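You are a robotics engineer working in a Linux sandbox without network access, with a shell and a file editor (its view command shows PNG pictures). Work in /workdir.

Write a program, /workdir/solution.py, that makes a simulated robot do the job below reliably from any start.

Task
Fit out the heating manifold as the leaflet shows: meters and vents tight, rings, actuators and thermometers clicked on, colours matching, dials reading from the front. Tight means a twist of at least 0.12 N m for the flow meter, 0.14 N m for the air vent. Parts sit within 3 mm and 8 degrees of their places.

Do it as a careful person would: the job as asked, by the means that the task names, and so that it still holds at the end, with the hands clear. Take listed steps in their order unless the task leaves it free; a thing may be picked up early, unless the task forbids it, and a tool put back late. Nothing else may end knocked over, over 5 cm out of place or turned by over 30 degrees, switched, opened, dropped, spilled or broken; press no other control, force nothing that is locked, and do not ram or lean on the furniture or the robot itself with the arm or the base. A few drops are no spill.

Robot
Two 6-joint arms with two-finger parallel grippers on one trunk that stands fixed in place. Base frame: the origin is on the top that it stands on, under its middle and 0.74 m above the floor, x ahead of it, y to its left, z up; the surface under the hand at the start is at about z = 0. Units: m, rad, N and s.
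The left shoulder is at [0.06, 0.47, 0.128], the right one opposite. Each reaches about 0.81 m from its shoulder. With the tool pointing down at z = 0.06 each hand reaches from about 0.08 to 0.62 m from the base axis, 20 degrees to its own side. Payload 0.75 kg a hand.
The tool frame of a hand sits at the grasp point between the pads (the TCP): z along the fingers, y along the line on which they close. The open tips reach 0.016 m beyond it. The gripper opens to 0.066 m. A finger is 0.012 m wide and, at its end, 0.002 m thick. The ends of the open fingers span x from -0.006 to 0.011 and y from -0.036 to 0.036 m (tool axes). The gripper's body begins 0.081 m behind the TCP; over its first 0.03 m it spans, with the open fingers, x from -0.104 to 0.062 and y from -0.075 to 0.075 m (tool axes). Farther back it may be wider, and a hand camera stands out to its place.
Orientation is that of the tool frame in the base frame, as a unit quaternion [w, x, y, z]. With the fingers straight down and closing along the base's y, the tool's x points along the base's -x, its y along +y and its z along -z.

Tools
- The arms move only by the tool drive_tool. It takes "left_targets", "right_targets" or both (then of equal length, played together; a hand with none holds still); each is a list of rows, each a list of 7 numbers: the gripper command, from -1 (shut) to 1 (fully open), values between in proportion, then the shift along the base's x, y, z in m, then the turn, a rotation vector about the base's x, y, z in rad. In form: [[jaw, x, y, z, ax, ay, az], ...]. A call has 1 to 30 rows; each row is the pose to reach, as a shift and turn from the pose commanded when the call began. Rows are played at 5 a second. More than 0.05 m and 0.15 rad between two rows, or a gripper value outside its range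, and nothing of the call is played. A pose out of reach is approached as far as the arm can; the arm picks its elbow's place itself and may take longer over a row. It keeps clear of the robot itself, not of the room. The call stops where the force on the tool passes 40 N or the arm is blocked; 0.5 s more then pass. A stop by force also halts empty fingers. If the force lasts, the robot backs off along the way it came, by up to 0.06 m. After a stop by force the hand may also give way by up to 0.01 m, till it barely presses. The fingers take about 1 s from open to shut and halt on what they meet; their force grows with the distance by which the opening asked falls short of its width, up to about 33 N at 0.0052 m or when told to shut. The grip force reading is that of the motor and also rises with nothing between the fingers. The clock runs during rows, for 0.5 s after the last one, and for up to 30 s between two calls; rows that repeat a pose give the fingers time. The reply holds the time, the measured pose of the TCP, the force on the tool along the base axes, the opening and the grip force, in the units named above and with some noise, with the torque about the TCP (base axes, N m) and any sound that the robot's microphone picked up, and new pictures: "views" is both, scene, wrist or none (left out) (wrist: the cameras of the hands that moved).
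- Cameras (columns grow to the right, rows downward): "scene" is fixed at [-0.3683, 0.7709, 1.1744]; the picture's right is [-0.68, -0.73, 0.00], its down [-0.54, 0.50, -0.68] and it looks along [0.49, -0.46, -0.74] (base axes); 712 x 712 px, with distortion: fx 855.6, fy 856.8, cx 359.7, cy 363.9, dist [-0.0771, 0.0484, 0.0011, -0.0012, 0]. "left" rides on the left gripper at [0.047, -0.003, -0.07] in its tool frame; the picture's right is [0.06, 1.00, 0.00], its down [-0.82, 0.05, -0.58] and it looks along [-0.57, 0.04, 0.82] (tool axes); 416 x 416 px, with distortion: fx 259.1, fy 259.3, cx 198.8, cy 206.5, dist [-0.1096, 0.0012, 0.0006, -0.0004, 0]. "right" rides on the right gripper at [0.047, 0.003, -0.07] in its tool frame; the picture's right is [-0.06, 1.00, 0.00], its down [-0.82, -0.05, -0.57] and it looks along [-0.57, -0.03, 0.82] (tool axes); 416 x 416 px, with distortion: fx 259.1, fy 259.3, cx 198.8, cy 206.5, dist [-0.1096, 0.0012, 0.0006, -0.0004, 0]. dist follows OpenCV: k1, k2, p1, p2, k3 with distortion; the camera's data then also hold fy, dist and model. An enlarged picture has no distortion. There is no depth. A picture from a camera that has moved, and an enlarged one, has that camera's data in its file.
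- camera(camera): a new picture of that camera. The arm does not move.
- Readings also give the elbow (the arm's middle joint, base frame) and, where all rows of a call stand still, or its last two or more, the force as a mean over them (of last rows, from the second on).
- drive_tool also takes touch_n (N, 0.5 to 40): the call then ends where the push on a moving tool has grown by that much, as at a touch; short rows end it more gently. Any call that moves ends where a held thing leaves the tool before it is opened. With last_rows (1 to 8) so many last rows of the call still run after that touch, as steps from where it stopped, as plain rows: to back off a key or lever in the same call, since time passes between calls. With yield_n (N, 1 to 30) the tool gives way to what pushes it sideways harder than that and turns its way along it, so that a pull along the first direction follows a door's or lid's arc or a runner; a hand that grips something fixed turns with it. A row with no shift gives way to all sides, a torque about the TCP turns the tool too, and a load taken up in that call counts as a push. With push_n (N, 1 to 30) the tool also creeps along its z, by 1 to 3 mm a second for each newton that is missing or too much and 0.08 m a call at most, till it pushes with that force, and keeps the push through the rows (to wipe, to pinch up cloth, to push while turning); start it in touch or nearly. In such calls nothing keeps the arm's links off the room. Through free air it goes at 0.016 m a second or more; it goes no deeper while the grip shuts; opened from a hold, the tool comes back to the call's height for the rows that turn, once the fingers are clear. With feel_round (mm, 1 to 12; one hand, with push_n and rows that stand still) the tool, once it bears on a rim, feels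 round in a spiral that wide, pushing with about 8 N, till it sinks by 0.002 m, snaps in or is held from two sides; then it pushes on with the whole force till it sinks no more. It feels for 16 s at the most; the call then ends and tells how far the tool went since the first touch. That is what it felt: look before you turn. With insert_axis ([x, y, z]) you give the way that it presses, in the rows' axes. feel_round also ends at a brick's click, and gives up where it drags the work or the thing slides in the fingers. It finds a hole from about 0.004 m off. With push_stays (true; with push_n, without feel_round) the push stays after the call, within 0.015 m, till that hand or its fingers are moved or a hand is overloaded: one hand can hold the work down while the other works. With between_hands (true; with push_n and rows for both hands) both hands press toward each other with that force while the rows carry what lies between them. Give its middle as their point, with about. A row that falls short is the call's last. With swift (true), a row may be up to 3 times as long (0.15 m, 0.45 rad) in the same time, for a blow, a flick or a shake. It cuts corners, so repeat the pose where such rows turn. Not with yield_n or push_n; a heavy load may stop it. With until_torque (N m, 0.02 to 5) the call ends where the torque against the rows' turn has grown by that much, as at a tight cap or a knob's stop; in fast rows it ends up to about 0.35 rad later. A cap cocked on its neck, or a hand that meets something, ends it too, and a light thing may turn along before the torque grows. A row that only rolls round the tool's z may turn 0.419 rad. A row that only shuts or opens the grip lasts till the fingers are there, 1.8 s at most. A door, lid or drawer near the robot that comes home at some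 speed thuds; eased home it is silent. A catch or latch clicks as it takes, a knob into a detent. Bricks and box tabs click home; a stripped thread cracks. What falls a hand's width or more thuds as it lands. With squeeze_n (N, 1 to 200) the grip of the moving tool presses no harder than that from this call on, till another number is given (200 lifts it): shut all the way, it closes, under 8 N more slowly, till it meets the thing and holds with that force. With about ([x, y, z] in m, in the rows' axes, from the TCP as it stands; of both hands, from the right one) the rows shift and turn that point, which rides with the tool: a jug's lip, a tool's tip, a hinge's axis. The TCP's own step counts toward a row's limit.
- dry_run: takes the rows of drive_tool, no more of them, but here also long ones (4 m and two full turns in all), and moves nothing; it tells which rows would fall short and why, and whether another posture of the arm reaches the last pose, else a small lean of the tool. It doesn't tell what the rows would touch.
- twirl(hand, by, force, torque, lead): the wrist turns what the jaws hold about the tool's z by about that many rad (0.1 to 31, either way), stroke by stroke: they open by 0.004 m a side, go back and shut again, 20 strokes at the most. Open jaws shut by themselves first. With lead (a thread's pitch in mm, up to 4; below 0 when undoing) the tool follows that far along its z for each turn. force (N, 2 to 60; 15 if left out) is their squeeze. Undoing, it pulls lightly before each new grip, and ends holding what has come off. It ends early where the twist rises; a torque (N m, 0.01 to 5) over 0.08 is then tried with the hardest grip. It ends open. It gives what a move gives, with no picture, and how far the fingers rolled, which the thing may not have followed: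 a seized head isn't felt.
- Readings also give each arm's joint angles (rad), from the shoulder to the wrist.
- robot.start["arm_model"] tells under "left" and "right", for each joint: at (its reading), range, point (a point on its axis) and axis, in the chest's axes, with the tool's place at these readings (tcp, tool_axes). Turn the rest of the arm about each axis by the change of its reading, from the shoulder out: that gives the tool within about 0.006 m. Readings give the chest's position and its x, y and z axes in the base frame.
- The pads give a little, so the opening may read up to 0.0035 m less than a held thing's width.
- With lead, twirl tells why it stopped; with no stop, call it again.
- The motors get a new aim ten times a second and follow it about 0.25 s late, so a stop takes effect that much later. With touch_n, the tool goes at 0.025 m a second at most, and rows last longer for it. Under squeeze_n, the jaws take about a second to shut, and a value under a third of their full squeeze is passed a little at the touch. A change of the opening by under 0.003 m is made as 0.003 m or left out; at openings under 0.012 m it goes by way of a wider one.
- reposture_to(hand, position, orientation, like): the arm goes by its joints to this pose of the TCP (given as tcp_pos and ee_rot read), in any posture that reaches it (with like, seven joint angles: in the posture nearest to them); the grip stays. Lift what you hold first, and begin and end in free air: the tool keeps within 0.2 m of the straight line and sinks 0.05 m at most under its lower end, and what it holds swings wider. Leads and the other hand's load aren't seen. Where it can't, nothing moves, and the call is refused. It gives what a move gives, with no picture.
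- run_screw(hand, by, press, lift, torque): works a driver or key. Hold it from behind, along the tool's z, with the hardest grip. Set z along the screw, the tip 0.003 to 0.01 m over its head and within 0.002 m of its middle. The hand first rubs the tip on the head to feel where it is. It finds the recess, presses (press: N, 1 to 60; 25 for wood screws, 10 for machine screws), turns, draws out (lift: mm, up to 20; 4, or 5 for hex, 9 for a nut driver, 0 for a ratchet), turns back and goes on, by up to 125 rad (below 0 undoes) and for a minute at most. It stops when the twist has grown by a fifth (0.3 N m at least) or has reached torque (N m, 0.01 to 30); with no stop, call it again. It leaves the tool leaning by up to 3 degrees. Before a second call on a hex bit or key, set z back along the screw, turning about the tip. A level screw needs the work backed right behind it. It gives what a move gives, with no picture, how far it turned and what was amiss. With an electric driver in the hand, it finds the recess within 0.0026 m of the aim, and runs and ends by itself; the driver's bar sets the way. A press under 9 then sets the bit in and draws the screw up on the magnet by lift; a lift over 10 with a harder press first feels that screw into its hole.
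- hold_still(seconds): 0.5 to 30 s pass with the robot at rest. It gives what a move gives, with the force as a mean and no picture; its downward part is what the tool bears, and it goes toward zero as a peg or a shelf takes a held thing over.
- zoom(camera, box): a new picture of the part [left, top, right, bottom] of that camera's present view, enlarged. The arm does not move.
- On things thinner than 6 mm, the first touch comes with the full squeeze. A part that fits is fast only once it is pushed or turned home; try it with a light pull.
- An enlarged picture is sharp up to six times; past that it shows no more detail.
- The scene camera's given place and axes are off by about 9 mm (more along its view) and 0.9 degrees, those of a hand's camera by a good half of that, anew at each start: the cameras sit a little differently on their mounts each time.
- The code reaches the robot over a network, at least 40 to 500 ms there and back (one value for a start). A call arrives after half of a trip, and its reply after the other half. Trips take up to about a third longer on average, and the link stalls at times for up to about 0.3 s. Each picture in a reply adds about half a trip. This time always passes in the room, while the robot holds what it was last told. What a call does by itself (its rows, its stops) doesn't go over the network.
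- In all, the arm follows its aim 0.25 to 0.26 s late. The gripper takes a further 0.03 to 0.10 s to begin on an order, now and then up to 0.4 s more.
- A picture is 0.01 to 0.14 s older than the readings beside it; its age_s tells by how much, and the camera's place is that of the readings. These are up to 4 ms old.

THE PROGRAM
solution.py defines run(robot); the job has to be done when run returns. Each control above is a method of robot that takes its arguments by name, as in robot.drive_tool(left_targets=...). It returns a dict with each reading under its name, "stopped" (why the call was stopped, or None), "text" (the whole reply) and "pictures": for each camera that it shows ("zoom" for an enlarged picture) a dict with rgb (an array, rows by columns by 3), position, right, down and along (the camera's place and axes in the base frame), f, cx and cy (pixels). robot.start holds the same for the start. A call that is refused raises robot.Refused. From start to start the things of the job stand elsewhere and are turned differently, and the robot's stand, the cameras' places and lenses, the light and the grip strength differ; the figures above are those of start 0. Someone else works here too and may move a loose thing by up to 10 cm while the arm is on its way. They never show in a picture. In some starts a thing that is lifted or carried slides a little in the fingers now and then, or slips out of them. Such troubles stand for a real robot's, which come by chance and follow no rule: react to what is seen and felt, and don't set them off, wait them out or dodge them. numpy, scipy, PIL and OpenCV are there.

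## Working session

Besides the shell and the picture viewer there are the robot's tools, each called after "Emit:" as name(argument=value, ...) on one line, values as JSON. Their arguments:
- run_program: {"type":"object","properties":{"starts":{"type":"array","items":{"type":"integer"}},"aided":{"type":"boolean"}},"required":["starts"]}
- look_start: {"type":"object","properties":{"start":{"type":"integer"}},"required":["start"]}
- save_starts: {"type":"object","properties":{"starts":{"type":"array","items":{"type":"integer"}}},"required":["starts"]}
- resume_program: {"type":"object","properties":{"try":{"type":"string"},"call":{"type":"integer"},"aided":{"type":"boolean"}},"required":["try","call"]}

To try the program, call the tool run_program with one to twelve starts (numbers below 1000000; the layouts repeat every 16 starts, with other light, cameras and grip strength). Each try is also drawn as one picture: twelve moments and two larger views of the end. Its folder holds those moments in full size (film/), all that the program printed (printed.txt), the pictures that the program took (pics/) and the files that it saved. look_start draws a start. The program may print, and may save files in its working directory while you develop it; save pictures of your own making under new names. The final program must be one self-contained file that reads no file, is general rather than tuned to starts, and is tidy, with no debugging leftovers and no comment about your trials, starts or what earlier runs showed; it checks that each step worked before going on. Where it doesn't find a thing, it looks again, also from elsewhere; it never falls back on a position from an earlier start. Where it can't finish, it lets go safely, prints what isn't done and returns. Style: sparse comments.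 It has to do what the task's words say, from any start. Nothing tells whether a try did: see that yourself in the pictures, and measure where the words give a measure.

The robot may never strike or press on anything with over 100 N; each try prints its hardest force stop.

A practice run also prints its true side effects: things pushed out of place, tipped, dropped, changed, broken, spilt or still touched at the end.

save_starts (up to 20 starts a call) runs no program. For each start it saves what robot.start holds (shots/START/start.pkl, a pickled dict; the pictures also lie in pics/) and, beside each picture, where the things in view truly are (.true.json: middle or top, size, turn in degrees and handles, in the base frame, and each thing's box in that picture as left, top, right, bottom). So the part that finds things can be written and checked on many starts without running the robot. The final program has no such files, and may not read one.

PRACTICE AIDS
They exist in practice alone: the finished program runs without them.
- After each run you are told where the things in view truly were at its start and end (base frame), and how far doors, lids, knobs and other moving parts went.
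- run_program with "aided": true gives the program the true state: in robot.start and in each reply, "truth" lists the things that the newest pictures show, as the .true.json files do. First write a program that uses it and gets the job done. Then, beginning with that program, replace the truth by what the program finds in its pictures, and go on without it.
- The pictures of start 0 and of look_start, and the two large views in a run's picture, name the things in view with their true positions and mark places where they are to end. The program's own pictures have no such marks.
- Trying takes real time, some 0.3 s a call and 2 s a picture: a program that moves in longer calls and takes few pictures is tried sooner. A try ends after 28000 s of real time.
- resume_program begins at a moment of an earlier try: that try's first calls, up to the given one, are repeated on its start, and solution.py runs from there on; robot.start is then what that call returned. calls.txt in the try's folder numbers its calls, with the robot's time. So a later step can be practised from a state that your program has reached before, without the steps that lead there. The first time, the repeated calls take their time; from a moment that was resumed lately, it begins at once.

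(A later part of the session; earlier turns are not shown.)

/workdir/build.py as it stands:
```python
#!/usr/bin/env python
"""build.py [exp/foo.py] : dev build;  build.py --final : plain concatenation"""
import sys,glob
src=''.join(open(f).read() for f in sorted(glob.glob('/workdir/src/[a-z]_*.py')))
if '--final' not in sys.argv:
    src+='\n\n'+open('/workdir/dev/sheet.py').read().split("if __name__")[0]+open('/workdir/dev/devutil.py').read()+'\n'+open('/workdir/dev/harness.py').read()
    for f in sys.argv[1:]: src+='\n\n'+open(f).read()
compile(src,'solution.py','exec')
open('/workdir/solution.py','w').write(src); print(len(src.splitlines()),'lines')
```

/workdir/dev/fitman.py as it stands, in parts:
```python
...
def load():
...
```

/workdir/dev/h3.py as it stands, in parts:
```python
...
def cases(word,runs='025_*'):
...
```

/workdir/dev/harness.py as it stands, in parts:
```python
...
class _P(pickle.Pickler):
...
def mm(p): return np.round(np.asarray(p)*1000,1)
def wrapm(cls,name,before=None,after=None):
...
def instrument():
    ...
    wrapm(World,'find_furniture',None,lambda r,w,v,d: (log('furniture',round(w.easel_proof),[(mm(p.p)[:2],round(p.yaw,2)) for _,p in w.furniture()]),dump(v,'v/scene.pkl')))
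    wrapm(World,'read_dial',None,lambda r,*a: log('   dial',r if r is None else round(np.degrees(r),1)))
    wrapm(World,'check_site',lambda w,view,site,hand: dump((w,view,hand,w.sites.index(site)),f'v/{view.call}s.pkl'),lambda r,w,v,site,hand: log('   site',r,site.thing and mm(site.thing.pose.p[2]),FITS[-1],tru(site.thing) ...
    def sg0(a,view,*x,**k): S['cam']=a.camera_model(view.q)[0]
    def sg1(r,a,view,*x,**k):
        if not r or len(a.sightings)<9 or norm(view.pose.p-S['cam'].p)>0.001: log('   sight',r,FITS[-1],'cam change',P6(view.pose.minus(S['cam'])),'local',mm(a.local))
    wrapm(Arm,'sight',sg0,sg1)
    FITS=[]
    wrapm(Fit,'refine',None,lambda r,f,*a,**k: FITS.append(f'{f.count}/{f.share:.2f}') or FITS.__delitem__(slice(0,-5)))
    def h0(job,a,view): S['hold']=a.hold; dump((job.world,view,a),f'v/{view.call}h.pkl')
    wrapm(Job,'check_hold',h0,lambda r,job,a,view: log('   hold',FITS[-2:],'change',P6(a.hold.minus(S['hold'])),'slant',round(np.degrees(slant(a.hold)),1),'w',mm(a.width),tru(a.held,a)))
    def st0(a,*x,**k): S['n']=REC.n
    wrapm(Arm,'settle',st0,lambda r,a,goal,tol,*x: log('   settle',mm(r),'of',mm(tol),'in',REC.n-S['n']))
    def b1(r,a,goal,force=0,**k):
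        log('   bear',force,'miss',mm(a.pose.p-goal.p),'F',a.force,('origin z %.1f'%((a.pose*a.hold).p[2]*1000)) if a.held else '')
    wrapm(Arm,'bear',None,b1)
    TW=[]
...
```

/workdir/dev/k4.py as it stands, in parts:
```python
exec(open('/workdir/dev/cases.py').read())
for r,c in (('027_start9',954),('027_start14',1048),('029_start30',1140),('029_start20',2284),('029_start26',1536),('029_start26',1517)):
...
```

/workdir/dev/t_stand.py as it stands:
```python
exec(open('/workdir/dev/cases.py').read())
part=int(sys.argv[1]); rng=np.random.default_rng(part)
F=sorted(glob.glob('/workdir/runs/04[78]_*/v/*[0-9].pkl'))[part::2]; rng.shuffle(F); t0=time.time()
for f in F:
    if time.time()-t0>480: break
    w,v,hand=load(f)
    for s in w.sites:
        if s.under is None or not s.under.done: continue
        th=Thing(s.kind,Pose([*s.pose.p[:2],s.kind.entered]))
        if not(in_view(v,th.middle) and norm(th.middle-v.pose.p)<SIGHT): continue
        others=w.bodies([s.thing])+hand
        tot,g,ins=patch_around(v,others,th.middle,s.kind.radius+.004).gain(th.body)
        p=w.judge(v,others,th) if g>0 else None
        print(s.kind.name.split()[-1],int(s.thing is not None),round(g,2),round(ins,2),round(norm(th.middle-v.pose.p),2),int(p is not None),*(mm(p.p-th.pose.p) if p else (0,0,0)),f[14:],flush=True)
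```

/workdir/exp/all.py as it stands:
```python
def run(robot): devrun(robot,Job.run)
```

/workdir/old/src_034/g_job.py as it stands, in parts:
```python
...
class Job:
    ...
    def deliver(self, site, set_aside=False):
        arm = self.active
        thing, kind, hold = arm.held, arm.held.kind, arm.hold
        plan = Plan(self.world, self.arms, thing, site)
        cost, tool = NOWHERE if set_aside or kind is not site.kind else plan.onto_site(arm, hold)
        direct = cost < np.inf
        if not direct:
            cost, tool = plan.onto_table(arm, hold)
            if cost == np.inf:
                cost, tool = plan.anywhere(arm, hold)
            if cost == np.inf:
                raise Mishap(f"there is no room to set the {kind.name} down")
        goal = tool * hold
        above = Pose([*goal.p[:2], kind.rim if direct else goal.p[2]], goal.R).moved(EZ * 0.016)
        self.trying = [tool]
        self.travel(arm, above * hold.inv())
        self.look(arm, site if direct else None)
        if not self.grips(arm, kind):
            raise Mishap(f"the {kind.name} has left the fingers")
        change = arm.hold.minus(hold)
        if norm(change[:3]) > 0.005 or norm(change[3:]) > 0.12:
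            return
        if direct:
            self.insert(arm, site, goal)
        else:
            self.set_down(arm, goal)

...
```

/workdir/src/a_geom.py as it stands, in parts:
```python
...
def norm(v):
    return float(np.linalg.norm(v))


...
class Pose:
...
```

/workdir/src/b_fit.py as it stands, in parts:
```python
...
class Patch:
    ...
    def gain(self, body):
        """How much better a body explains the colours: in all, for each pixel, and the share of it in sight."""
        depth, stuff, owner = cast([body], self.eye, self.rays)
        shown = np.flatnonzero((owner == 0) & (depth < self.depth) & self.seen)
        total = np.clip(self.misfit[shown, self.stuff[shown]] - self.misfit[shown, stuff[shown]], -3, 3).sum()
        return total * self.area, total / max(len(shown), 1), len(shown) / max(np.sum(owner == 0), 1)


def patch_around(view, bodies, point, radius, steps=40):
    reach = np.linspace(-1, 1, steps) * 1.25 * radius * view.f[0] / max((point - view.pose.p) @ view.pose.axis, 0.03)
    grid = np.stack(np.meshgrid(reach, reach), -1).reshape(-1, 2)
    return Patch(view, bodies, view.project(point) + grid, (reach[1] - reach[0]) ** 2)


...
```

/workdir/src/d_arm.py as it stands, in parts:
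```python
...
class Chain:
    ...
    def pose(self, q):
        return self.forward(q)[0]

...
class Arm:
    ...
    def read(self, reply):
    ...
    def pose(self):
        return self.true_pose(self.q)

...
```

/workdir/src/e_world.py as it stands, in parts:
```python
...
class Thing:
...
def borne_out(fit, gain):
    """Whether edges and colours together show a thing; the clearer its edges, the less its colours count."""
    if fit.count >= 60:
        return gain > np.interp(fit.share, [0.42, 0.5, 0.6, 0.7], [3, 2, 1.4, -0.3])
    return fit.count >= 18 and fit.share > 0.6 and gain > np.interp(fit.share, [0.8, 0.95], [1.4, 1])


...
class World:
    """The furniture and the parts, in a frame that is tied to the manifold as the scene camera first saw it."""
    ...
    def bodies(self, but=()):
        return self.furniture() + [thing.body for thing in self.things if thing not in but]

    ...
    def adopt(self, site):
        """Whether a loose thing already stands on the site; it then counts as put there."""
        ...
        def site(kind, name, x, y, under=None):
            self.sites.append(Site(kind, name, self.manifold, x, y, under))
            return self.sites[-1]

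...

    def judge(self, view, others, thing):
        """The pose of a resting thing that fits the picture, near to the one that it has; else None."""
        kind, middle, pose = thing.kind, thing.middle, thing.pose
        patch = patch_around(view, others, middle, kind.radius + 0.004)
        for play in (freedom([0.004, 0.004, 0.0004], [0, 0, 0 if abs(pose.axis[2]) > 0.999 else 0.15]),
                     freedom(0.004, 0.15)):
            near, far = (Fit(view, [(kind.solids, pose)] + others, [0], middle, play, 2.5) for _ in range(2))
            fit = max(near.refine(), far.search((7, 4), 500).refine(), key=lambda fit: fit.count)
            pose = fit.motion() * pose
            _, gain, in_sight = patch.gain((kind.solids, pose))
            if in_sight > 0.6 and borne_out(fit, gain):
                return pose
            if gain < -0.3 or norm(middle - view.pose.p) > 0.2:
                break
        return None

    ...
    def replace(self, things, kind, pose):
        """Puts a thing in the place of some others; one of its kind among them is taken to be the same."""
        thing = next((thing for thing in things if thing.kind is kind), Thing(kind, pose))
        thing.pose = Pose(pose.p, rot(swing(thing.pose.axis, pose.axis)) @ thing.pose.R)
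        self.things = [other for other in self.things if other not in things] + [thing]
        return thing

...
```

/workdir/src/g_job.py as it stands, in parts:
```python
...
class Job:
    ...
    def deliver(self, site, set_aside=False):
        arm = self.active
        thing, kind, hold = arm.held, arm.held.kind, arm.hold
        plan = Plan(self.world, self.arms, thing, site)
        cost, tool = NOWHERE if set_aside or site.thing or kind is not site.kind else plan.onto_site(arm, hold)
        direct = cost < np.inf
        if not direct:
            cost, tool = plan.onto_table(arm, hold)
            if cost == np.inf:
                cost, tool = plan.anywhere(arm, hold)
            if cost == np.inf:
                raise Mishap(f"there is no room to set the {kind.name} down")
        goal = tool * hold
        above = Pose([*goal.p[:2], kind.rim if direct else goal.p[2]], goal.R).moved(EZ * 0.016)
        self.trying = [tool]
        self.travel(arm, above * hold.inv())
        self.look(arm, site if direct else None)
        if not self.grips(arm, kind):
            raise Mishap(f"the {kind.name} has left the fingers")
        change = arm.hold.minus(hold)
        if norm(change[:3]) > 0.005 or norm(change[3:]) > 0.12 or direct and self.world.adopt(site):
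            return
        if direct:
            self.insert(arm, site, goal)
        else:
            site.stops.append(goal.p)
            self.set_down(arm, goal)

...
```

```bash
cd /workdir; export OMP_NUM_THREADS=1 OPENBLAS_NUM_THREADS=1; python - <<'E'
def sub(f,a,b):
    s=open(f).read(); assert s.count(a)==1,(f,a); open(f,'w').write(s.replace(a,b))
sub('src/e_world.py','''    def judge(self, view, others, thing):
        """The pose of a resting thing that fits the picture, near to the one that it has; else None."""''','''    def judge(self, view, others, thing, least=0.6):
        """The pose of a resting thing that fits the picture, with at least that share in sight; else None."""''')
sub('src/e_world.py','if in_sight > 0.6 and borne_out(fit, gain):','if in_sight > least and borne_out(fit, gain):')
E
cat > dev/t_stand2.py <<'E'
exec(open('/workdir/dev/cases.py').read())
part=int(sys.argv[1]); t0=time.time()
LAST=[]
wrapm(Fit,'refine',None,lambda r,f,*a,**k: LAST.append(f'{f.count}/{f.share:.2f}'))
H=sorted(glob.glob('/workdir/runs/057_*/v/[89]??h.pkl'))+sorted(glob.glob('/workdir/runs/04[0-8]_*/v/*h.pkl'))[::-1]
for f in H[part::2]:
    if time.time()-t0>400: break
    f=f[:-5]+'.pkl'
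    if not os.path.exists(f): continue
    try: w,v,hand=load(f)
    except Exception: continue
    held=[t for t in w.things if t.held]
    for s in w.sites:
        if not held or s.kind is not held[0].kind or s.thing or norm((held[0].pose.p-s.pose.p)[:2])>0.01: continue
        th=Thing(s.kind,Pose([*s.pose.p[:2],s.kind.entered])); others=w.bodies()+hand
        tot,g,ins=patch_around(v,others,th.middle,s.kind.radius+.004).gain(th.body)
        p=w.judge(v,others,th,0.1) if g>0 else None
        print(s.kind.name.split()[-1],int('057_' in f),round(g,2),round(ins,2),0,int(p is not None),*(mm(p.p-th.pose.p) if p else (0,0,0)),f[14:],*(LAST[-2:] if g>0 else []),flush=True)
E
python build.py exp/all.py; (timeout 560 python dev/t_stand2.py 0 > v/st0.txt 2>&1 &  timeout 560 python dev/t_stand2.py 1 > v/st1.txt 2>&1; wait); python - <<'E'
import numpy as np
R=[l.split() for f in ('v/st0.txt','v/st1.txt') for l in open(f)]
for x in R:
    if x[1]=='1': print(*x)
for k in ('meter','vent','collar','ring','actuator','thermometer'):
    r=[x for x in R if x[0]==k and x[1]=='0']; a=np.array([x[2:9] for x in r],float)
    print(k,len(a),'gain',np.percentile(a[:,0],[0,50,99,100]).round(1),'in sight',np.percentile(a[:,1],[0,50,100]),'found',int(a[:,3].sum()))
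    for x in [x for x in r if x[5]=='1'][:4]: print('   ',*x)
E
```

```text
2388 lines
collar 1 2.71 0.46 0 1 0.7 -0.2 -0.0 057_start6000/v/812.pkl 41/0.98 35/0.90
collar 1 2.57 0.38 0 1 0.6 -0.3 0.0 057_start6000/v/839.pkl 20/0.83 20/0.83
collar 1 2.61 0.46 0 1 0.4 -0.3 -0.0 057_start6000/v/865.pkl 37/0.82 35/0.81
collar 1 2.61 0.44 0 1 0.4 -0.1 -0.0 057_start6000/v/891.pkl 42/0.98 37/0.93
collar 1 2.66 0.48 0 1 0.9 -0.3 0.0 057_start6000/v/918.pkl 35/0.92 28/0.82
collar 1 2.65 0.45 0 1 0.3 0.1 -0.0 057_start6000/v/944.pkl 42/1.00 32/1.00
collar 1 2.52 0.48 0 1 1.1 -0.6 0.0 057_start6000/v/970.pkl 31/0.97 29/0.94
collar 1 2.82 0.49 0 1 0.1 -0.5 0.0 057_start6000/v/824.pkl 41/0.91 40/0.91
collar 1 2.66 0.48 0 1 0.3 -0.6 0.0 057_start6000/v/851.pkl 33/0.79 40/1.00
collar 1 2.39 0.5 0 1 1.0 -0.0 -0.0 057_start6000/v/877.pkl 43/0.98 46/0.98
collar 1 2.82 0.45 0 1 0.4 -0.3 0.0 057_start6000/v/905.pkl 39/0.89 35/0.97
collar 1 2.67 0.39 0 1 0.8 -0.5 -0.0 057_start6000/v/921.pkl 20/0.91 17/1.00
collar 1 2.71 0.43 0 1 0.5 -0.5 0.0 057_start6000/v/958.pkl 31/0.94 28/0.85
meter 96 gain [-3.  -0.6  0.2  0.4] in sight [0.   0.37 0.69] found 1
    meter 0 0.42 0.29 0 1 -0.2 -1.3 0.0 048_start1325/v/307.pkl 40/0.68 40/0.70
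vent 48 gain [-2.8 -0.6  0.2  0.3] in sight [0.   0.24 0.43] found 0
collar 96 gain [-3.  -2.9 -0.4 -0.4] in sight [0.13 0.65 0.69] found 0
ring 108 gain [-2.2 -0.7  1.4  1.5] in sight [0.49  0.705 0.77 ] found 10
    ring 0 1.52 0.49 0 1 -0.6 3.5 2.2 048_start1326/v/1006.pkl 69/0.74 0/0.00
    ring 0 0.82 0.56 0 1 -0.3 0.4 0.1 047_start1297/v/999.pkl 83/0.87 83/0.90
    ring 0 0.11 0.54 0 1 -1.0 -0.6 0.1 047_start1297/v/1313.pkl 82/0.89 82/0.89
    ring 0 0.48 0.58 0 1 -0.5 0.5 -0.1 047_start1297/v/1055.pkl 68/0.86 66/0.86
actuator 96 gain [-2.7 -1.6  0.8  0.8] in sight [0.   0.18 0.43] found 0
thermometer 50 gain [-2.5 -2.1 -0.3 -0.1] in sight [0.07 0.2  0.3 ] found 0
```

```bash
cd /workdir; python - <<'E'
def sub(f,a,b):
    s=open(f).read(); assert s.count(a)==1,(f,a); open(f,'w').write(s.replace(a,b))
sub('src/e_world.py','''    def judge(self, view, others, thing, least=0.6):
        """The pose of a resting thing that fits the picture, with at least that share in sight; else None."""''','''    def judge(self, view, others, thing):
        """The pose of a resting thing that fits the picture, near to the one that it has; else None."""''')
sub('src/e_world.py','if in_sight > least and borne_out(fit, gain):','if in_sight > 0.6 and borne_out(fit, gain):')
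sub('src/g_job.py','NOWHERE if set_aside or site.thing or kind is not site.kind else','NOWHERE if set_aside or kind is not site.kind else')
sub('src/g_job.py',''' > 0.12 or direct and self.world.adopt(site):''',''' > 0.12:''')
E
diff -r old/src_054 src; cat v/st0.txt v/st1.txt | awk '$1=="ring" && $6==1'; python build.py --final; awk 'length>120{print FILENAME": "FNR}' solution.py; cp -r src old/src_058; cp solution.py old/final_058.py
```

```text
diff -r old/src_054/e_world.py src/e_world.py
135a136,144
>     def adopt(self, site):
>         """Whether a loose thing already stands on the site; it then counts as put there."""
>         for thing in self.loose(site.kind):
>             centred = norm((thing.pose.p - site.pose.p)[:2]) < 0.003
>             if thing.upright and centred and thing.pose.p[2] < site.kind.entered + 0.002:
>                 site.thing, thing.site = thing, site
>                 return True
>         return False
> 
254c263,264
<             replaced = [thing for thing in self.things if guess.overlaps(thing)]
---
>             carriers = [site.under.thing for site in self.sites if site.under and site.kind is guess.kind]
>             replaced = [thing for thing in self.things if guess.overlaps(thing) and thing not in carriers]
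diff -r old/src_054/g_job.py src/g_job.py
10a11
> PROUD = 2.5 * MM
233,237c234,235
<         for thing in world.loose(kind):
<             centred = norm((thing.pose.p - site.pose.p)[:2]) < 0.003
<             if thing.upright and centred and thing.pose.p[2] < kind.entered + 0.002:
<                 site.thing, thing.site = thing, site
<                 return
---
>         if world.adopt(site):
>             return
243c241
<         if grasp is None:
---
>         if grasp is None or world.adopt(site):
407c405,415
<         if site.gap > 0.0025 and not site.clicked:
---
>         if site.gap > PROUD and not site.clicked:
>             self.check_height(site)
>         site.done = True
> 
>     def check_height(self, site):
>         """Measures again with the hand upright, whose camera then sees the thing from the side."""
>         arm, first, last = self.turner(site)
>         above = self.hover(site_grasp(arm, site, (first + last) / 2), site.thing)
>         self.travel(arm, above, site.kind.width + TURNING_PLAY)
>         self.inspect(arm, site)
>         if site.gap > PROUD:
410d417
<         site.done = True
ring 0 1.52 0.49 0 1 -0.6 3.5 2.2 048_start1326/v/1006.pkl 69/0.74 0/0.00
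ring 0 0.82 0.56 0 1 -0.3 0.4 0.1 047_start1297/v/999.pkl 83/0.87 83/0.90
ring 0 0.11 0.54 0 1 -1.0 -0.6 0.1 047_start1297/v/1313.pkl 82/0.89 82/0.89
ring 0 0.48 0.58 0 1 -0.5 0.5 -0.1 047_start1297/v/1055.pkl 68/0.86 66/0.86
ring 0 0.6 0.59 0 1 -1.3 0.2 0.0 048_start1322/v/963.pkl 12/0.86 62/0.67
ring 0 0.14 0.68 0 1 -1.4 -1.5 2.3 048_start1314/v/991.pkl 72/0.86 14/0.88
ring 0 0.11 0.54 0 1 -0.2 0.8 0.0 047_start1297/v/945.pkl 30/0.79 68/0.77
ring 0 0.81 0.62 0 1 -0.5 0.6 -0.1 047_start1297/v/1476.pkl 68/0.83 69/0.83
ring 0 0.55 0.54 0 1 -0.1 0.5 0.2 047_start1297/v/1371.pkl 80/0.89 80/0.89
ring 0 0.72 0.53 0 1 -0.4 0.6 -0.0 047_start1297/v/1259.pkl 65/0.88 65/0.88
2209 lines
```

```bash
cd /workdir; export OMP_NUM_THREADS=1 OPENBLAS_NUM_THREADS=1; grep -E "PRINT" runs/047_start1297/log.txt | cut -c1-110 | head -4; sed -e 's/04\[78\]_/048_/' -e 's/if s.under is None or not s.under.done: continue/if s.under is not None or s.thing is not None: continue/' -e "s/,f\[14:\],flush/,f[14:],int(any(t.held for t in w.things)),flush/" dev/t_stand.py > dev/t_stand3.py; cp solution.py /tmp/final.py; (timeout 560 python dev/t_stand3.py 0 > v/st0.txt 2>&1 &  timeout 560 python dev/t_stand3.py 1 > v/st1.txt 2>&1; wait); cmp solution.py /tmp/final.py; python - <<'E'
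import numpy as np
R=[l.split() for f in ('v/st0.txt','v/st1.txt') for l in open(f)]
print(len({x[9] for x in R}),'views')
for k in ('meter','vent','ring','thermometer'):
    r=[x for x in R if x[0]==k]; a=np.array([x[2:9] for x in r],float); vis=a[:,1]>0.6
    print(k,len(a),'visible',vis.sum(),'gain',np.percentile(a[vis,0],[0,50,99,100]).round(1),'found',int(a[:,3].sum()))
    for x in [x for x in r if x[5]=='1'][:12]: print('   ',*x)
E
```

```text
[931 1170s] PRINT Trying again after: the adapter ring for yellow is not in its place
[993 1249s] PRINT Trying again after: the adapter ring caught on the rim
[1049 1321s] PRINT Trying again after: the adapter ring caught on the rim
[1099 1381s] PRINT Trying again after: the adapter ring caught on the rim
1150 views
meter 1151 visible 801 gain [-2.9 -2.  -0.2  1.2] found 0
vent 835 visible 483 gain [-3.  -2.3 -1.1 -0.3] found 0
ring 2777 visible 1374 gain [-3.  -2.   0.5  1.4] found 2
    ring 0 0.6 0.59 0.11 1 -1.3 0.2 0.0 048_start1322/v/963.pkl 1
    ring 0 0.14 0.68 0.12 1 -1.4 -1.5 2.3 048_start1314/v/991.pkl 1
thermometer 1192 visible 700 gain [-3.  -2.5  1.   1.3] found 0
```

Emit:
run_program(starts=[7008,7009,7011,7012,7013,7015,7016,7017,7019,7020,7022,7023])

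```text
start 7008: the program ran to its end; ended at 1530 s after 1107 calls; force stops 0; side effects: none; picture: runs/058_start7008/film.png
truly, at the start (base frame, m): lock collar middle [0.21, 0.491, 0.006], turned 7.0 degrees; lock collar middle [0.506, 0.5, 0.006], turned 38.0 degrees; lock collar middle [0.073, 0.188, 0.006], turned 140.0 degrees; lock collar middle [0.163, 0.338, 0.006], turned -123.0 degrees; flow meter middle [0.337, 0.561, 0.05], turned -77.0 degrees; valve adapter ring middle [0.129, -0.108, 0.006], turned -89.0 degrees; yellow actuator middle [0.168, -0.322, 0.021], turned -29.0 degrees; flow meter middle [0.349, 0.509, 0.05], turned -77.0 degrees; valve adapter ring middle [0.177, -0.246, 0.006], turned -111.0 degrees; green actuator middle [0.405, -0.174, 0.026], turned -85.0 degrees; flow meter middle [0.36, 0.457, 0.05], turned -77.0 degrees; valve adapter ring middle [0.328, -0.179, 0.006], turned -124.0 degrees; orange actuator middle [0.446, -0.318, 0.026], turned -118.0 degrees; flow meter middle [0.372, 0.406, 0.05], turned -77.0 degrees; valve adapter ring middle [0.25, -0.255, 0.006], turned -63.0 degrees; purple actuator middle [0.47, -0.181, 0.026], turned -75.0 degrees
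truly, at the end (base frame, m): lock collar middle [0.355, 0.093, 0.09], turned -118.0 degrees; lock collar middle [0.355, 0.147, 0.09], turned -51.0 degrees; lock collar middle [0.355, -0.017, 0.09], turned -85.0 degrees; lock collar middle [0.356, 0.037, 0.09], turned 147.0 degrees; flow meter middle [0.355, 0.147, 0.092], turned 178.0 degrees; yellow actuator middle [0.27, 0.148, 0.092], turned -106.0 degrees; flow meter middle [0.355, 0.093, 0.092], turned 103.0 degrees; green actuator middle [0.27, 0.092, 0.092], turned -69.0 degrees; flow meter middle [0.355, 0.037, 0.092], turned -152.0 degrees; orange actuator middle [0.27, 0.037, 0.092], turned -72.0 degrees; flow meter middle [0.355, -0.017, 0.092], turned 44.0 degrees; purple actuator middle [0.27, -0.017, 0.092], turned -45.0 degrees; air vent middle [0.27, -0.073, 0.089], turned -44.0 degrees; red thermometer middle [0.355, 0.205, 0.078], turned -90.0 degrees; air vent middle [0.355, -0.073, 0.089], turned 49.0 degrees; blue thermometer middle [0.27, 0.205, 0.078], turned -90.0 degrees

start 7009: the program ran to its end; ended at 1649 s after 1230 calls; force stops 0; side effects: none; picture: runs/058_start7009/film.png
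truly, at the start (base frame, m): lock collar middle [0.201, 0.228, 0.006], turned -72.0 degrees; lock collar middle [0.142, -0.04, 0.006], turned 150.0 degrees; lock collar middle [0.181, 0.465, 0.006], turned 98.0 degrees; lock collar middle [0.159, 0.372, 0.006], turned 152.0 degrees; flow meter middle [0.402, 0.392, 0.05], turned -91.0 degrees; valve adapter ring middle [0.166, -0.173, 0.006], turned -106.0 degrees; yellow actuator middle [0.127, -0.296, 0.026], turned -128.0 degrees; flow meter middle [0.401, 0.339, 0.05], turned -91.0 degrees; valve adapter ring middle [0.222, -0.308, 0.006], turned -74.0 degrees; green actuator middle [0.38, -0.289, 0.021], turned -179.0 degrees; flow meter middle [0.4, 0.286, 0.05], turned -91.0 degrees; valve adapter ring middle [0.31, -0.269, 0.006], turned -71.0 degrees; orange actuator middle [0.226, -0.427, 0.026], turned -98.0 degrees; flow meter middle [0.399, 0.233, 0.05], turned -91.0 degrees; valve adapter ring middle [0.309, -0.328, 0.006], turned -75.0 degrees; purple actuator middle [0.335, -0.406, 0.026], turned -87.0 degrees
truly, at the end (base frame, m): lock collar middle [0.355, -0.008, 0.09], turned -103.0 degrees; lock collar middle [0.355, -0.118, 0.09], turned 150.0 degrees; lock collar middle [0.356, 0.048, 0.09], turned -6.0 degrees; lock collar middle [0.354, -0.062, 0.09], turned -60.0 degrees; flow meter middle [0.355, 0.048, 0.092], turned 117.0 degrees; yellow actuator middle [0.27, 0.048, 0.092], turned 143.0 degrees; flow meter middle [0.355, -0.007, 0.092], turned -136.0 degrees; green actuator middle [0.27, -0.007, 0.092], turned 45.0 degrees; flow meter middle [0.355, -0.062, 0.092], turned 97.0 degrees; orange actuator middle [0.27, -0.062, 0.092], turned -53.0 degrees; flow meter middle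 [0.355, -0.117, 0.092], turned -105.0 degrees; purple actuator middle [0.27, -0.117, 0.092], turned -41.0 degrees; air vent middle [0.27, -0.173, 0.089], turned -163.0 degrees; red thermometer middle [0.355, 0.105, 0.078], turned -90.0 degrees; air vent middle [0.355, -0.173, 0.089], turned -138.0 degrees; blue thermometer middle [0.27, 0.105, 0.078], turned -90.0 degrees
Trying again after: the flow meter caught on the rim

start 7011: the program ran to its end; ended at 1633 s after 1133 calls; force stops 0; side effects: none; picture: runs/058_start7011/film.png
truly, at the start (base frame, m): lock collar middle [0.449, 0.44, 0.006], turned 16.0 degrees; lock collar middle [0.188, 0.312, 0.006], turned -124.0 degrees; lock collar middle [0.364, 0.141, 0.006], turned 166.0 degrees; lock collar middle [0.23, 0.525, 0.006], turned 46.0 degrees; flow meter middle [0.335, 0.449, 0.05], turned -85.0 degrees; valve adapter ring middle [0.082, -0.102, 0.006], turned -140.0 degrees; yellow actuator middle [0.076, -0.321, 0.026], turned -108.0 degrees; flow meter middle [0.34, 0.396, 0.05], turned -85.0 degrees; valve adapter ring middle [0.188, -0.259, 0.006], turned -106.0 degrees; green actuator middle [0.353, -0.227, 0.026], turned -126.0 degrees; flow meter middle [0.345, 0.344, 0.05], turned -85.0 degrees; valve adapter ring middle [0.229, -0.202, 0.006], turned -97.0 degrees; orange actuator middle [0.177, -0.36, 0.026], turned -96.0 degrees; flow meter middle [0.35, 0.291, 0.05], turned -85.0 degrees; valve adapter ring middle [0.155, -0.19, 0.006], turned -119.0 degrees; purple actuator middle [0.372, -0.301, 0.026], turned -75.0 degrees
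truly, at the end (base frame, m): lock collar middle [0.305, -0.013, 0.09], turned -119.0 degrees; lock collar middle [0.305, -0.067, 0.09], turned -123.0 degrees; lock collar middle [0.305, 0.098, 0.09], turned 152.0 degrees; lock collar middle [0.306, 0.042, 0.09], turned -88.0 degrees; flow meter middle [0.305, 0.098, 0.092], turned -168.0 degrees; yellow actuator middle [0.22, 0.097, 0.092], turned 87.0 degrees; flow meter middle [0.305, 0.042, 0.092], turned -161.0 degrees; green actuator middle [0.22, 0.042, 0.092], turned -110.0 degrees; flow meter middle [0.305, -0.013, 0.092], turned -145.0 degrees; orange actuator middle [0.22, -0.013, 0.092], turned -81.0 degrees; flow meter middle [0.305, -0.067, 0.092], turned 110.0 degrees; purple actuator middle [0.22, -0.068, 0.092], turned -45.0 degrees; air vent middle [0.22, -0.123, 0.089], turned 9.0 degrees; red thermometer middle [0.305, 0.155, 0.078], turned -91.0 degrees; air vent middle [0.305, -0.123, 0.089], turned -28.0 degrees; blue thermometer middle [0.22, 0.155, 0.078], turned -90.0 degrees

start 7012: the program ran to its end; ended at 1968 s after 1268 calls; force stops 0; side effects: none; picture: runs/058_start7012/film.png
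truly, at the start (base frame, m): lock collar middle [0.524, 0.463, 0.006], turned 42.0 degrees; lock collar middle [0.173, 0.29, 0.006], turned 76.0 degrees; lock collar middle [0.191, 0.146, 0.006], turned 160.0 degrees; lock collar middle [0.061, 0.308, 0.006], turned -129.0 degrees; flow meter middle [0.357, 0.435, 0.05], turned -108.0 degrees; valve adapter ring middle [0.167, -0.209, 0.006], turned -96.0 degrees; yellow actuator middle [0.209, -0.406, 0.026], turned -97.0 degrees; flow meter middle [0.341, 0.385, 0.05], turned -108.0 degrees; valve adapter ring middle [0.19, -0.314, 0.006], turned -115.0 degrees; green actuator middle [0.377, -0.278, 0.026], turned -78.0 degrees; flow meter middle [0.325, 0.334, 0.05], turned -108.0 degrees; valve adapter ring middle [0.314, -0.287, 0.006], turned -86.0 degrees; orange actuator middle [0.371, -0.438, 0.026], turned -108.0 degrees; flow meter middle [0.308, 0.284, 0.05], turned -108.0 degrees; valve adapter ring middle [0.317, -0.361, 0.006], turned -72.0 degrees; purple actuator middle [0.461, -0.374, 0.026], turned -75.0 degrees
truly, at the end (base frame, m): lock collar middle [0.355, 0.048, 0.09], turned -47.0 degrees; lock collar middle [0.355, -0.063, 0.09], turned -104.0 degrees; lock collar middle [0.355, -0.118, 0.09], turned 164.0 degrees; lock collar middle [0.355, -0.007, 0.09], turned 141.0 degrees; flow meter middle [0.355, 0.048, 0.092], turned 147.0 degrees; yellow actuator middle [0.27, 0.048, 0.092], turned -156.0 degrees; flow meter middle [0.355, -0.007, 0.092], turned 104.0 degrees; green actuator middle [0.27, -0.007, 0.092], turned -47.0 degrees; flow meter middle [0.355, -0.062, 0.092], turned 101.0 degrees; orange actuator middle [0.27, -0.062, 0.092], turned -48.0 degrees; flow meter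 middle [0.355, -0.117, 0.092], turned -123.0 degrees; purple actuator middle [0.27, -0.117, 0.092], turned -31.0 degrees; air vent middle [0.27, -0.173, 0.089], turned 154.0 degrees; red thermometer middle [0.355, 0.105, 0.078], turned -90.0 degrees; air vent middle [0.355, -0.173, 0.089], turned -180.0 degrees; blue thermometer middle [0.27, 0.105, 0.078], turned -89.0 degrees

start 7013: the program ran to its end; ended at 1821 s after 1309 calls; force stops 0; side effects: none; picture: runs/058_start7013/film.png
truly, at the start (base frame, m): lock collar middle [0.237, 0.46, 0.006], turned -151.0 degrees; lock collar middle [0.195, 0.359, 0.006], turned -134.0 degrees; lock collar middle [0.144, 0.296, 0.006], turned -20.0 degrees; lock collar middle [0.464, 0.139, 0.006], turned 61.0 degrees; flow meter middle [0.392, 0.378, 0.05], turned -99.0 degrees; valve adapter ring middle [0.134, -0.265, 0.006], turned -74.0 degrees; yellow actuator middle [0.226, -0.41, 0.021], turned -179.0 degrees; flow meter middle [0.384, 0.325, 0.05], turned -99.0 degrees; valve adapter ring middle [0.154, -0.333, 0.006], turned -91.0 degrees; green actuator middle [0.389, -0.255, 0.026], turned -84.0 degrees; flow meter middle [0.376, 0.273, 0.05], turned -99.0 degrees; valve adapter ring middle [0.245, -0.273, 0.006], turned -136.0 degrees; orange actuator middle [0.419, -0.411, 0.026], turned -81.0 degrees; flow meter middle [0.369, 0.22, 0.05], turned -99.0 degrees; valve adapter ring middle [0.272, -0.344, 0.006], turned -101.0 degrees; purple actuator middle [0.319, -0.407, 0.026], turned -68.0 degrees
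truly, at the end (base frame, m): lock collar middle [0.355, 0.047, 0.09], turned 120.0 degrees; lock collar middle [0.355, -0.007, 0.09], turned 45.0 degrees; lock collar middle [0.355, -0.063, 0.09], turned 132.0 degrees; lock collar middle [0.355, -0.118, 0.09], turned -90.0 degrees; flow meter middle [0.355, 0.047, 0.092], turned 173.0 degrees; yellow actuator middle [0.27, 0.047, 0.092], turned -120.0 degrees; flow meter middle [0.355, -0.007, 0.092], turned -114.0 degrees; green actuator middle [0.27, -0.008, 0.092], turned -99.0 degrees; flow meter middle [0.355, -0.063, 0.092], turned 100.0 degrees; orange actuator middle [0.27, -0.063, 0.092], turned 7.0 degrees; flow meter middle [0.355, -0.118, 0.092], turned -100.0 degrees; purple actuator middle [0.27, -0.118, 0.092], turned -23.0 degrees; air vent middle [0.27, -0.173, 0.089], turned 176.0 degrees; red thermometer middle [0.355, 0.105, 0.078], turned -90.0 degrees; air vent middle [0.355, -0.173, 0.089], turned -125.0 degrees; blue thermometer middle [0.27, 0.105, 0.078], turned -90.0 degrees
Trying again after: the adapter ring is not where it was seen

start 7015: the program ran to its end; ended at 1449 s after 1188 calls; force stops 0; side effects: none; picture: runs/058_start7015/film.png
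truly, at the start (base frame, m): lock collar middle [0.141, 0.104, 0.006], turned 6.0 degrees; lock collar middle [0.557, 0.39, 0.006], turned 94.0 degrees; lock collar middle [0.52, 0.313, 0.006], turned 45.0 degrees; lock collar middle [0.182, -0.088, 0.006], turned 168.0 degrees; flow meter middle [0.399, 0.386, 0.05], turned -101.0 degrees; valve adapter ring middle [0.204, -0.288, 0.006], turned -122.0 degrees; yellow actuator middle [0.223, -0.454, 0.026], turned -86.0 degrees; flow meter middle [0.389, 0.334, 0.05], turned -101.0 degrees; valve adapter ring middle [0.099, -0.321, 0.006], turned -64.0 degrees; green actuator middle [0.402, -0.285, 0.026], turned -79.0 degrees; flow meter middle [0.379, 0.282, 0.05], turned -101.0 degrees; valve adapter ring middle [0.278, -0.268, 0.006], turned -76.0 degrees; orange actuator middle [0.307, -0.411, 0.026], turned -79.0 degrees; flow meter middle [0.369, 0.23, 0.05], turned -101.0 degrees; valve adapter ring middle [0.29, -0.348, 0.006], turned -89.0 degrees; purple actuator middle [0.473, -0.323, 0.026], turned -80.0 degrees
truly, at the end (base frame, m): lock collar middle [0.355, -0.063, 0.09], turned 81.0 degrees; lock collar middle [0.354, 0.048, 0.09], turned 4.0 degrees; lock collar middle [0.355, -0.007, 0.09], turned -76.0 degrees; lock collar middle [0.356, -0.118, 0.09], turned -162.0 degrees; flow meter middle [0.355, 0.048, 0.092], turned -176.0 degrees; yellow actuator middle [0.27, 0.048, 0.092], turned -116.0 degrees; flow meter middle [0.355, -0.007, 0.092], turned -101.0 degrees; green actuator middle [0.27, -0.007, 0.092], turned -48.0 degrees; flow meter middle [0.355, -0.062, 0.092], turned 91.0 degrees; orange actuator middle [0.27, -0.062, 0.092], turned -34.0 degrees; flow meter middle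 [0.355, -0.117, 0.092], turned -102.0 degrees; purple actuator middle [0.27, -0.117, 0.092], turned -35.0 degrees; air vent middle [0.27, -0.173, 0.089], turned 171.0 degrees; red thermometer middle [0.355, 0.105, 0.078], turned -91.0 degrees; air vent middle [0.355, -0.173, 0.089], turned -97.0 degrees; blue thermometer middle [0.27, 0.105, 0.078], turned -90.0 degrees
Trying again after: the lock collar is not where it was seen

start 7016: the program ran to its end; ended at 1494 s after 1201 calls; force stops 0; side effects: none; picture: runs/058_start7016/film.png
truly, at the start (base frame, m): lock collar middle [0.339, 0.302, 0.006], turned 61.0 degrees; lock collar middle [0.181, 0.197, 0.006], turned 52.0 degrees; lock collar middle [0.439, 0.423, 0.006], turned 6.0 degrees; lock collar middle [0.129, 0.012, 0.006], turned -141.0 degrees; flow meter middle [0.364, 0.548, 0.05], turned -99.0 degrees; valve adapter ring middle [0.189, -0.168, 0.006], turned 174.0 degrees; yellow actuator middle [0.139, -0.326, 0.026], turned -108.0 degrees; flow meter middle [0.356, 0.495, 0.05], turned -99.0 degrees; valve adapter ring middle [0.128, -0.131, 0.006], turned -60.0 degrees; green actuator middle [0.367, -0.16, 0.026], turned -99.0 degrees; flow meter middle [0.347, 0.443, 0.05], turned -99.0 degrees; valve adapter ring middle [0.292, -0.157, 0.006], turned -105.0 degrees; orange actuator middle [0.307, -0.318, 0.026], turned -101.0 degrees; flow meter middle [0.339, 0.39, 0.05], turned -99.0 degrees; valve adapter ring middle [0.24, -0.258, 0.006], turned -106.0 degrees; purple actuator middle [0.383, -0.275, 0.021], turned 177.0 degrees
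truly, at the end (base frame, m): lock collar middle [0.355, 0.092, 0.09], turned 45.0 degrees; lock collar middle [0.355, 0.038, 0.09], turned 23.0 degrees; lock collar middle [0.355, 0.148, 0.09], turned 171.0 degrees; lock collar middle [0.356, -0.018, 0.09], turned -35.0 degrees; flow meter middle [0.355, 0.148, 0.092], turned 157.0 degrees; yellow actuator middle [0.27, 0.147, 0.092], turned -63.0 degrees; flow meter middle [0.355, 0.092, 0.092], turned -144.0 degrees; green actuator middle [0.27, 0.092, 0.092], turned -99.0 degrees; flow meter middle [0.355, 0.038, 0.092], turned 81.0 degrees; orange actuator middle [0.27, 0.037, 0.092], turned -72.0 degrees; flow meter middle [0.355, -0.018, 0.092], turned 7.0 degrees; purple actuator middle [0.27, -0.017, 0.092], turned 62.0 degrees; air vent middle [0.27, -0.073, 0.089], turned -142.0 degrees; red thermometer middle [0.355, 0.205, 0.078], turned -90.0 degrees; air vent middle [0.355, -0.073, 0.089], turned 172.0 degrees; blue thermometer middle [0.27, 0.205, 0.078], turned -91.0 degrees

start 7017: the program ran to its end; ended at 1542 s after 1203 calls; force stops 0; side effects: none; picture: runs/058_start7017/film.png
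truly, at the start (base frame, m): lock collar middle [0.027, 0.254, 0.006], turned -130.0 degrees; lock collar middle [0.275, 0.22, 0.006], turned 87.0 degrees; lock collar middle [0.162, 0.147, 0.006], turned 173.0 degrees; lock collar middle [0.202, 0.463, 0.006], turned 153.0 degrees; flow meter middle [0.42, 0.414, 0.05], turned -76.0 degrees; valve adapter ring middle [0.172, -0.259, 0.006], turned -89.0 degrees; yellow actuator middle [0.139, -0.323, 0.026], turned -66.0 degrees; flow meter middle [0.433, 0.363, 0.05], turned -76.0 degrees; valve adapter ring middle [0.236, -0.29, 0.006], turned -116.0 degrees; green actuator middle [0.366, -0.276, 0.026], turned -76.0 degrees; flow meter middle [0.447, 0.311, 0.05], turned -76.0 degrees; valve adapter ring middle [0.303, -0.254, 0.006], turned -92.0 degrees; orange actuator middle [0.299, -0.47, 0.021], turned 61.0 degrees; flow meter middle [0.46, 0.26, 0.05], turned -76.0 degrees; valve adapter ring middle [0.308, -0.349, 0.006], turned -110.0 degrees; purple actuator middle [0.392, -0.394, 0.026], turned -121.0 degrees
truly, at the end (base frame, m): lock collar middle [0.355, -0.007, 0.09], turned -130.0 degrees; lock collar middle [0.355, -0.062, 0.09], turned 159.0 degrees; lock collar middle [0.355, -0.117, 0.09], turned -172.0 degrees; lock collar middle [0.355, 0.048, 0.09], turned 60.0 degrees; flow meter middle [0.355, 0.048, 0.092], turned -162.0 degrees; yellow actuator middle [0.27, 0.048, 0.092], turned -156.0 degrees; flow meter middle [0.355, -0.007, 0.092], turned -110.0 degrees; green actuator middle [0.27, -0.007, 0.092], turned -62.0 degrees; flow meter middle [0.355, -0.062, 0.092], turned 90.0 degrees; orange actuator middle [0.27, -0.062, 0.092], turned 61.0 degrees; flow meter middle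 [0.355, -0.117, 0.092], turned -106.0 degrees; purple actuator middle [0.27, -0.117, 0.092], turned -77.0 degrees; air vent middle [0.27, -0.173, 0.089], turned -164.0 degrees; red thermometer middle [0.355, 0.105, 0.078], turned -89.0 degrees; air vent middle [0.355, -0.173, 0.089], turned -132.0 degrees; blue thermometer middle [0.27, 0.105, 0.078], turned -90.0 degrees

start 7019: the program ran to its end; ended at 1601 s after 1239 calls; force stops 0; side effects: none; picture: runs/058_start7019/film.png
truly, at the start (base frame, m): lock collar middle [0.162, 0.255, 0.006], turned 46.0 degrees; lock collar middle [0.604, 0.357, 0.006], turned 56.0 degrees; lock collar middle [0.468, 0.549, 0.006], turned -64.0 degrees; lock collar middle [0.16, -0.06, 0.006], turned 22.0 degrees; flow meter middle [0.376, 0.463, 0.05], turned -100.0 degrees; valve adapter ring middle [0.201, -0.214, 0.006], turned -104.0 degrees; yellow actuator middle [0.137, -0.253, 0.026], turned -80.0 degrees; flow meter middle [0.367, 0.411, 0.05], turned -100.0 degrees; valve adapter ring middle [0.241, -0.305, 0.006], turned -98.0 degrees; green actuator middle [0.425, -0.222, 0.021], turned 137.0 degrees; flow meter middle [0.358, 0.359, 0.05], turned -100.0 degrees; valve adapter ring middle [0.305, -0.208, 0.006], turned -75.0 degrees; orange actuator middle [0.269, -0.396, 0.026], turned -95.0 degrees; flow meter middle [0.349, 0.306, 0.05], turned -100.0 degrees; valve adapter ring middle [0.34, -0.286, 0.006], turned -90.0 degrees; purple actuator middle [0.4, -0.344, 0.026], turned -86.0 degrees
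truly, at the end (base frame, m): lock collar middle [0.355, -0.013, 0.09], turned 16.0 degrees; lock collar middle [0.356, 0.042, 0.09], turned -140.0 degrees; lock collar middle [0.355, 0.098, 0.09], turned -168.0 degrees; lock collar middle [0.355, -0.068, 0.09], turned 37.0 degrees; flow meter middle [0.355, 0.098, 0.092], turned 170.0 degrees; yellow actuator middle [0.27, 0.097, 0.092], turned -95.0 degrees; flow meter middle [0.355, 0.042, 0.092], turned -144.0 degrees; green actuator middle [0.27, 0.042, 0.092], turned 118.0 degrees; flow meter middle [0.355, -0.013, 0.092], turned 111.0 degrees; orange actuator middle [0.27, -0.013, 0.092], turned -66.0 degrees; flow meter middle [0.355, -0.068, 0.092], turned 95.0 degrees; purple actuator middle [0.27, -0.068, 0.092], turned -56.0 degrees; air vent middle [0.27, -0.123, 0.089], turned 179.0 degrees; red thermometer middle [0.355, 0.155, 0.078], turned -90.0 degrees; air vent middle [0.355, -0.123, 0.089], turned 174.0 degrees; blue thermometer middle [0.27, 0.155, 0.078], turned -91.0 degrees

start 7020: the program ran to its end; ended at 1535 s after 1251 calls; force stops 0; side effects: none; picture: runs/058_start7020/film.png
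truly, at the start (base frame, m): lock collar middle [0.429, 0.313, 0.006], turned 157.0 degrees; lock collar middle [0.436, 0.501, 0.006], turned 114.0 degrees; lock collar middle [0.187, 0.393, 0.006], turned -11.0 degrees; lock collar middle [0.166, 0.275, 0.006], turned 2.0 degrees; flow meter middle [0.32, 0.404, 0.05], turned -83.0 degrees; valve adapter ring middle [0.247, -0.252, 0.006], turned -82.0 degrees; yellow actuator middle [0.229, -0.455, 0.026], turned -115.0 degrees; flow meter middle [0.327, 0.352, 0.05], turned -83.0 degrees; valve adapter ring middle [0.181, -0.357, 0.006], turned 108.0 degrees; green actuator middle [0.404, -0.251, 0.026], turned -76.0 degrees; flow meter middle [0.333, 0.299, 0.05], turned -83.0 degrees; valve adapter ring middle [0.36, -0.32, 0.006], turned -117.0 degrees; orange actuator middle [0.447, -0.329, 0.021], turned -60.0 degrees; flow meter middle [0.339, 0.247, 0.05], turned -83.0 degrees; valve adapter ring middle [0.26, -0.312, 0.006], turned -98.0 degrees; purple actuator middle [0.307, -0.404, 0.026], turned -105.0 degrees
truly, at the end (base frame, m): lock collar middle [0.355, -0.063, 0.09], turned 141.0 degrees; lock collar middle [0.356, 0.047, 0.09], turned -21.0 degrees; lock collar middle [0.354, -0.007, 0.09], turned -162.0 degrees; lock collar middle [0.354, -0.118, 0.09], turned 122.0 degrees; flow meter middle [0.355, 0.047, 0.092], turned 174.0 degrees; yellow actuator middle [0.27, 0.048, 0.092], turned -160.0 degrees; flow meter middle [0.355, -0.007, 0.092], turned -128.0 degrees; green actuator middle [0.27, -0.008, 0.092], turned 14.0 degrees; flow meter middle [0.355, -0.063, 0.092], turned 96.0 degrees; orange actuator middle [0.27, -0.063, 0.092], turned 46.0 degrees; flow meter middle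 [0.355, -0.118, 0.092], turned -113.0 degrees; purple actuator middle [0.27, -0.118, 0.092], turned -61.0 degrees; air vent middle [0.27, -0.173, 0.089], turned -169.0 degrees; red thermometer middle [0.355, 0.105, 0.078], turned -90.0 degrees; air vent middle [0.355, -0.173, 0.089], turned -121.0 degrees; blue thermometer middle [0.27, 0.105, 0.078], turned -90.0 degrees
Trying again after: the lock collar is not where it was seen

start 7022: the program ran to its end; ended at 1610 s after 1231 calls; force stops 0; side effects: none; picture: runs/058_start7022/film.png
truly, at the start (base frame, m): lock collar middle [0.25, 0.434, 0.006], turned 3.0 degrees; lock collar middle [0.136, 0.193, 0.006], turned -180.0 degrees; lock collar middle [0.463, 0.15, 0.006], turned 161.0 degrees; lock collar middle [0.103, 0.343, 0.006], turned -121.0 degrees; flow meter middle [0.489, 0.399, 0.05], turned -95.0 degrees; valve adapter ring middle [0.14, -0.255, 0.006], turned -117.0 degrees; yellow actuator middle [0.161, -0.344, 0.021], turned 145.0 degrees; flow meter middle [0.484, 0.347, 0.05], turned -95.0 degrees; valve adapter ring middle [0.238, -0.328, 0.006], turned -124.0 degrees; green actuator middle [0.382, -0.264, 0.026], turned -76.0 degrees; flow meter middle [0.48, 0.294, 0.05], turned -95.0 degrees; valve adapter ring middle [0.316, -0.288, 0.006], turned -80.0 degrees; orange actuator middle [0.354, -0.466, 0.021], turned -175.0 degrees; flow meter middle [0.475, 0.241, 0.05], turned -95.0 degrees; valve adapter ring middle [0.241, -0.256, 0.006], turned -74.0 degrees; purple actuator middle [0.422, -0.376, 0.026], turned -112.0 degrees
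truly, at the end (base frame, m): lock collar middle [0.355, 0.047, 0.09], turned -72.0 degrees; lock collar middle [0.355, -0.007, 0.09], turned 121.0 degrees; lock collar middle [0.355, -0.118, 0.09], turned 71.0 degrees; lock collar middle [0.355, -0.063, 0.09], turned 59.0 degrees; flow meter middle [0.355, 0.047, 0.092], turned 161.0 degrees; yellow actuator middle [0.27, 0.048, 0.092], turned -103.0 degrees; flow meter middle [0.355, -0.007, 0.092], turned 99.0 degrees; green actuator middle [0.27, -0.008, 0.092], turned -61.0 degrees; flow meter middle [0.355, -0.063, 0.092], turned 103.0 degrees; orange actuator middle [0.27, -0.063, 0.092], turned 18.0 degrees; flow meter middle [0.355, -0.118, 0.092], turned -93.0 degrees; purple actuator middle [0.27, -0.118, 0.092], turned -21.0 degrees; air vent middle [0.27, -0.173, 0.089], turned -177.0 degrees; red thermometer middle [0.355, 0.105, 0.078], turned -91.0 degrees; air vent middle [0.355, -0.173, 0.089], turned -105.0 degrees; blue thermometer middle [0.27, 0.105, 0.078], turned -91.0 degrees
Trying again after: the adapter ring is not where it was seen

start 7023: the program ran to its end; ended at 1753 s after 1173 calls; force stops 0; side effects: none; picture: runs/058_start7023/film.png
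truly, at the start (base frame, m): lock collar middle [0.425, 0.602, 0.006], turned 156.0 degrees; lock collar middle [0.488, 0.385, 0.006], turned 40.0 degrees; lock collar middle [0.333, 0.613, 0.006], turned 149.0 degrees; lock collar middle [0.162, 0.155, 0.006], turned -97.0 degrees; flow meter middle [0.389, 0.481, 0.05], turned -126.0 degrees; valve adapter ring middle [0.153, -0.108, 0.006], turned -124.0 degrees; yellow actuator middle [0.127, -0.317, 0.026], turned -86.0 degrees; flow meter middle [0.358, 0.438, 0.05], turned -126.0 degrees; valve adapter ring middle [0.188, -0.221, 0.006], turned -125.0 degrees; green actuator middle [0.368, -0.159, 0.026], turned -94.0 degrees; flow meter middle [0.327, 0.396, 0.05], turned -126.0 degrees; valve adapter ring middle [0.297, -0.168, 0.006], turned -127.0 degrees; orange actuator middle [0.447, -0.329, 0.026], turned -66.0 degrees; flow meter middle [0.296, 0.353, 0.05], turned -126.0 degrees; valve adapter ring middle [0.286, -0.289, 0.006], turned -57.0 degrees; purple actuator middle [0.371, -0.27, 0.026], turned -95.0 degrees
truly, at the end (base frame, m): lock collar middle [0.355, 0.092, 0.09], turned 20.0 degrees; lock collar middle [0.355, 0.038, 0.09], turned -80.0 degrees; lock collar middle [0.356, 0.147, 0.09], turned 29.0 degrees; lock collar middle [0.355, -0.017, 0.09], turned -157.0 degrees; flow meter middle [0.355, 0.147, 0.092], turned 144.0 degrees; yellow actuator middle [0.27, 0.148, 0.092], turned -41.0 degrees; flow meter middle [0.355, 0.092, 0.092], turned 86.0 degrees; green actuator middle [0.27, 0.092, 0.092], turned -94.0 degrees; flow meter middle [0.355, 0.038, 0.092], turned 75.0 degrees; orange actuator middle [0.27, 0.037, 0.092], turned -20.0 degrees; flow meter middle [0.355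, -0.017, 0.092], turned 9.0 degrees; purple actuator middle [0.27, -0.018, 0.092], turned -49.0 degrees; air vent middle [0.27, -0.073, 0.089], turned -168.0 degrees; red thermometer middle [0.355, 0.205, 0.078], turned -90.0 degrees; air vent middle [0.355, -0.073, 0.089], turned 146.0 degrees; blue thermometer middle [0.27, 0.205, 0.078], turned -90.0 degrees
Trying again after: stopped in row 5 (right hand): the held thing left the tool; the commanded pose is now the measured one
```

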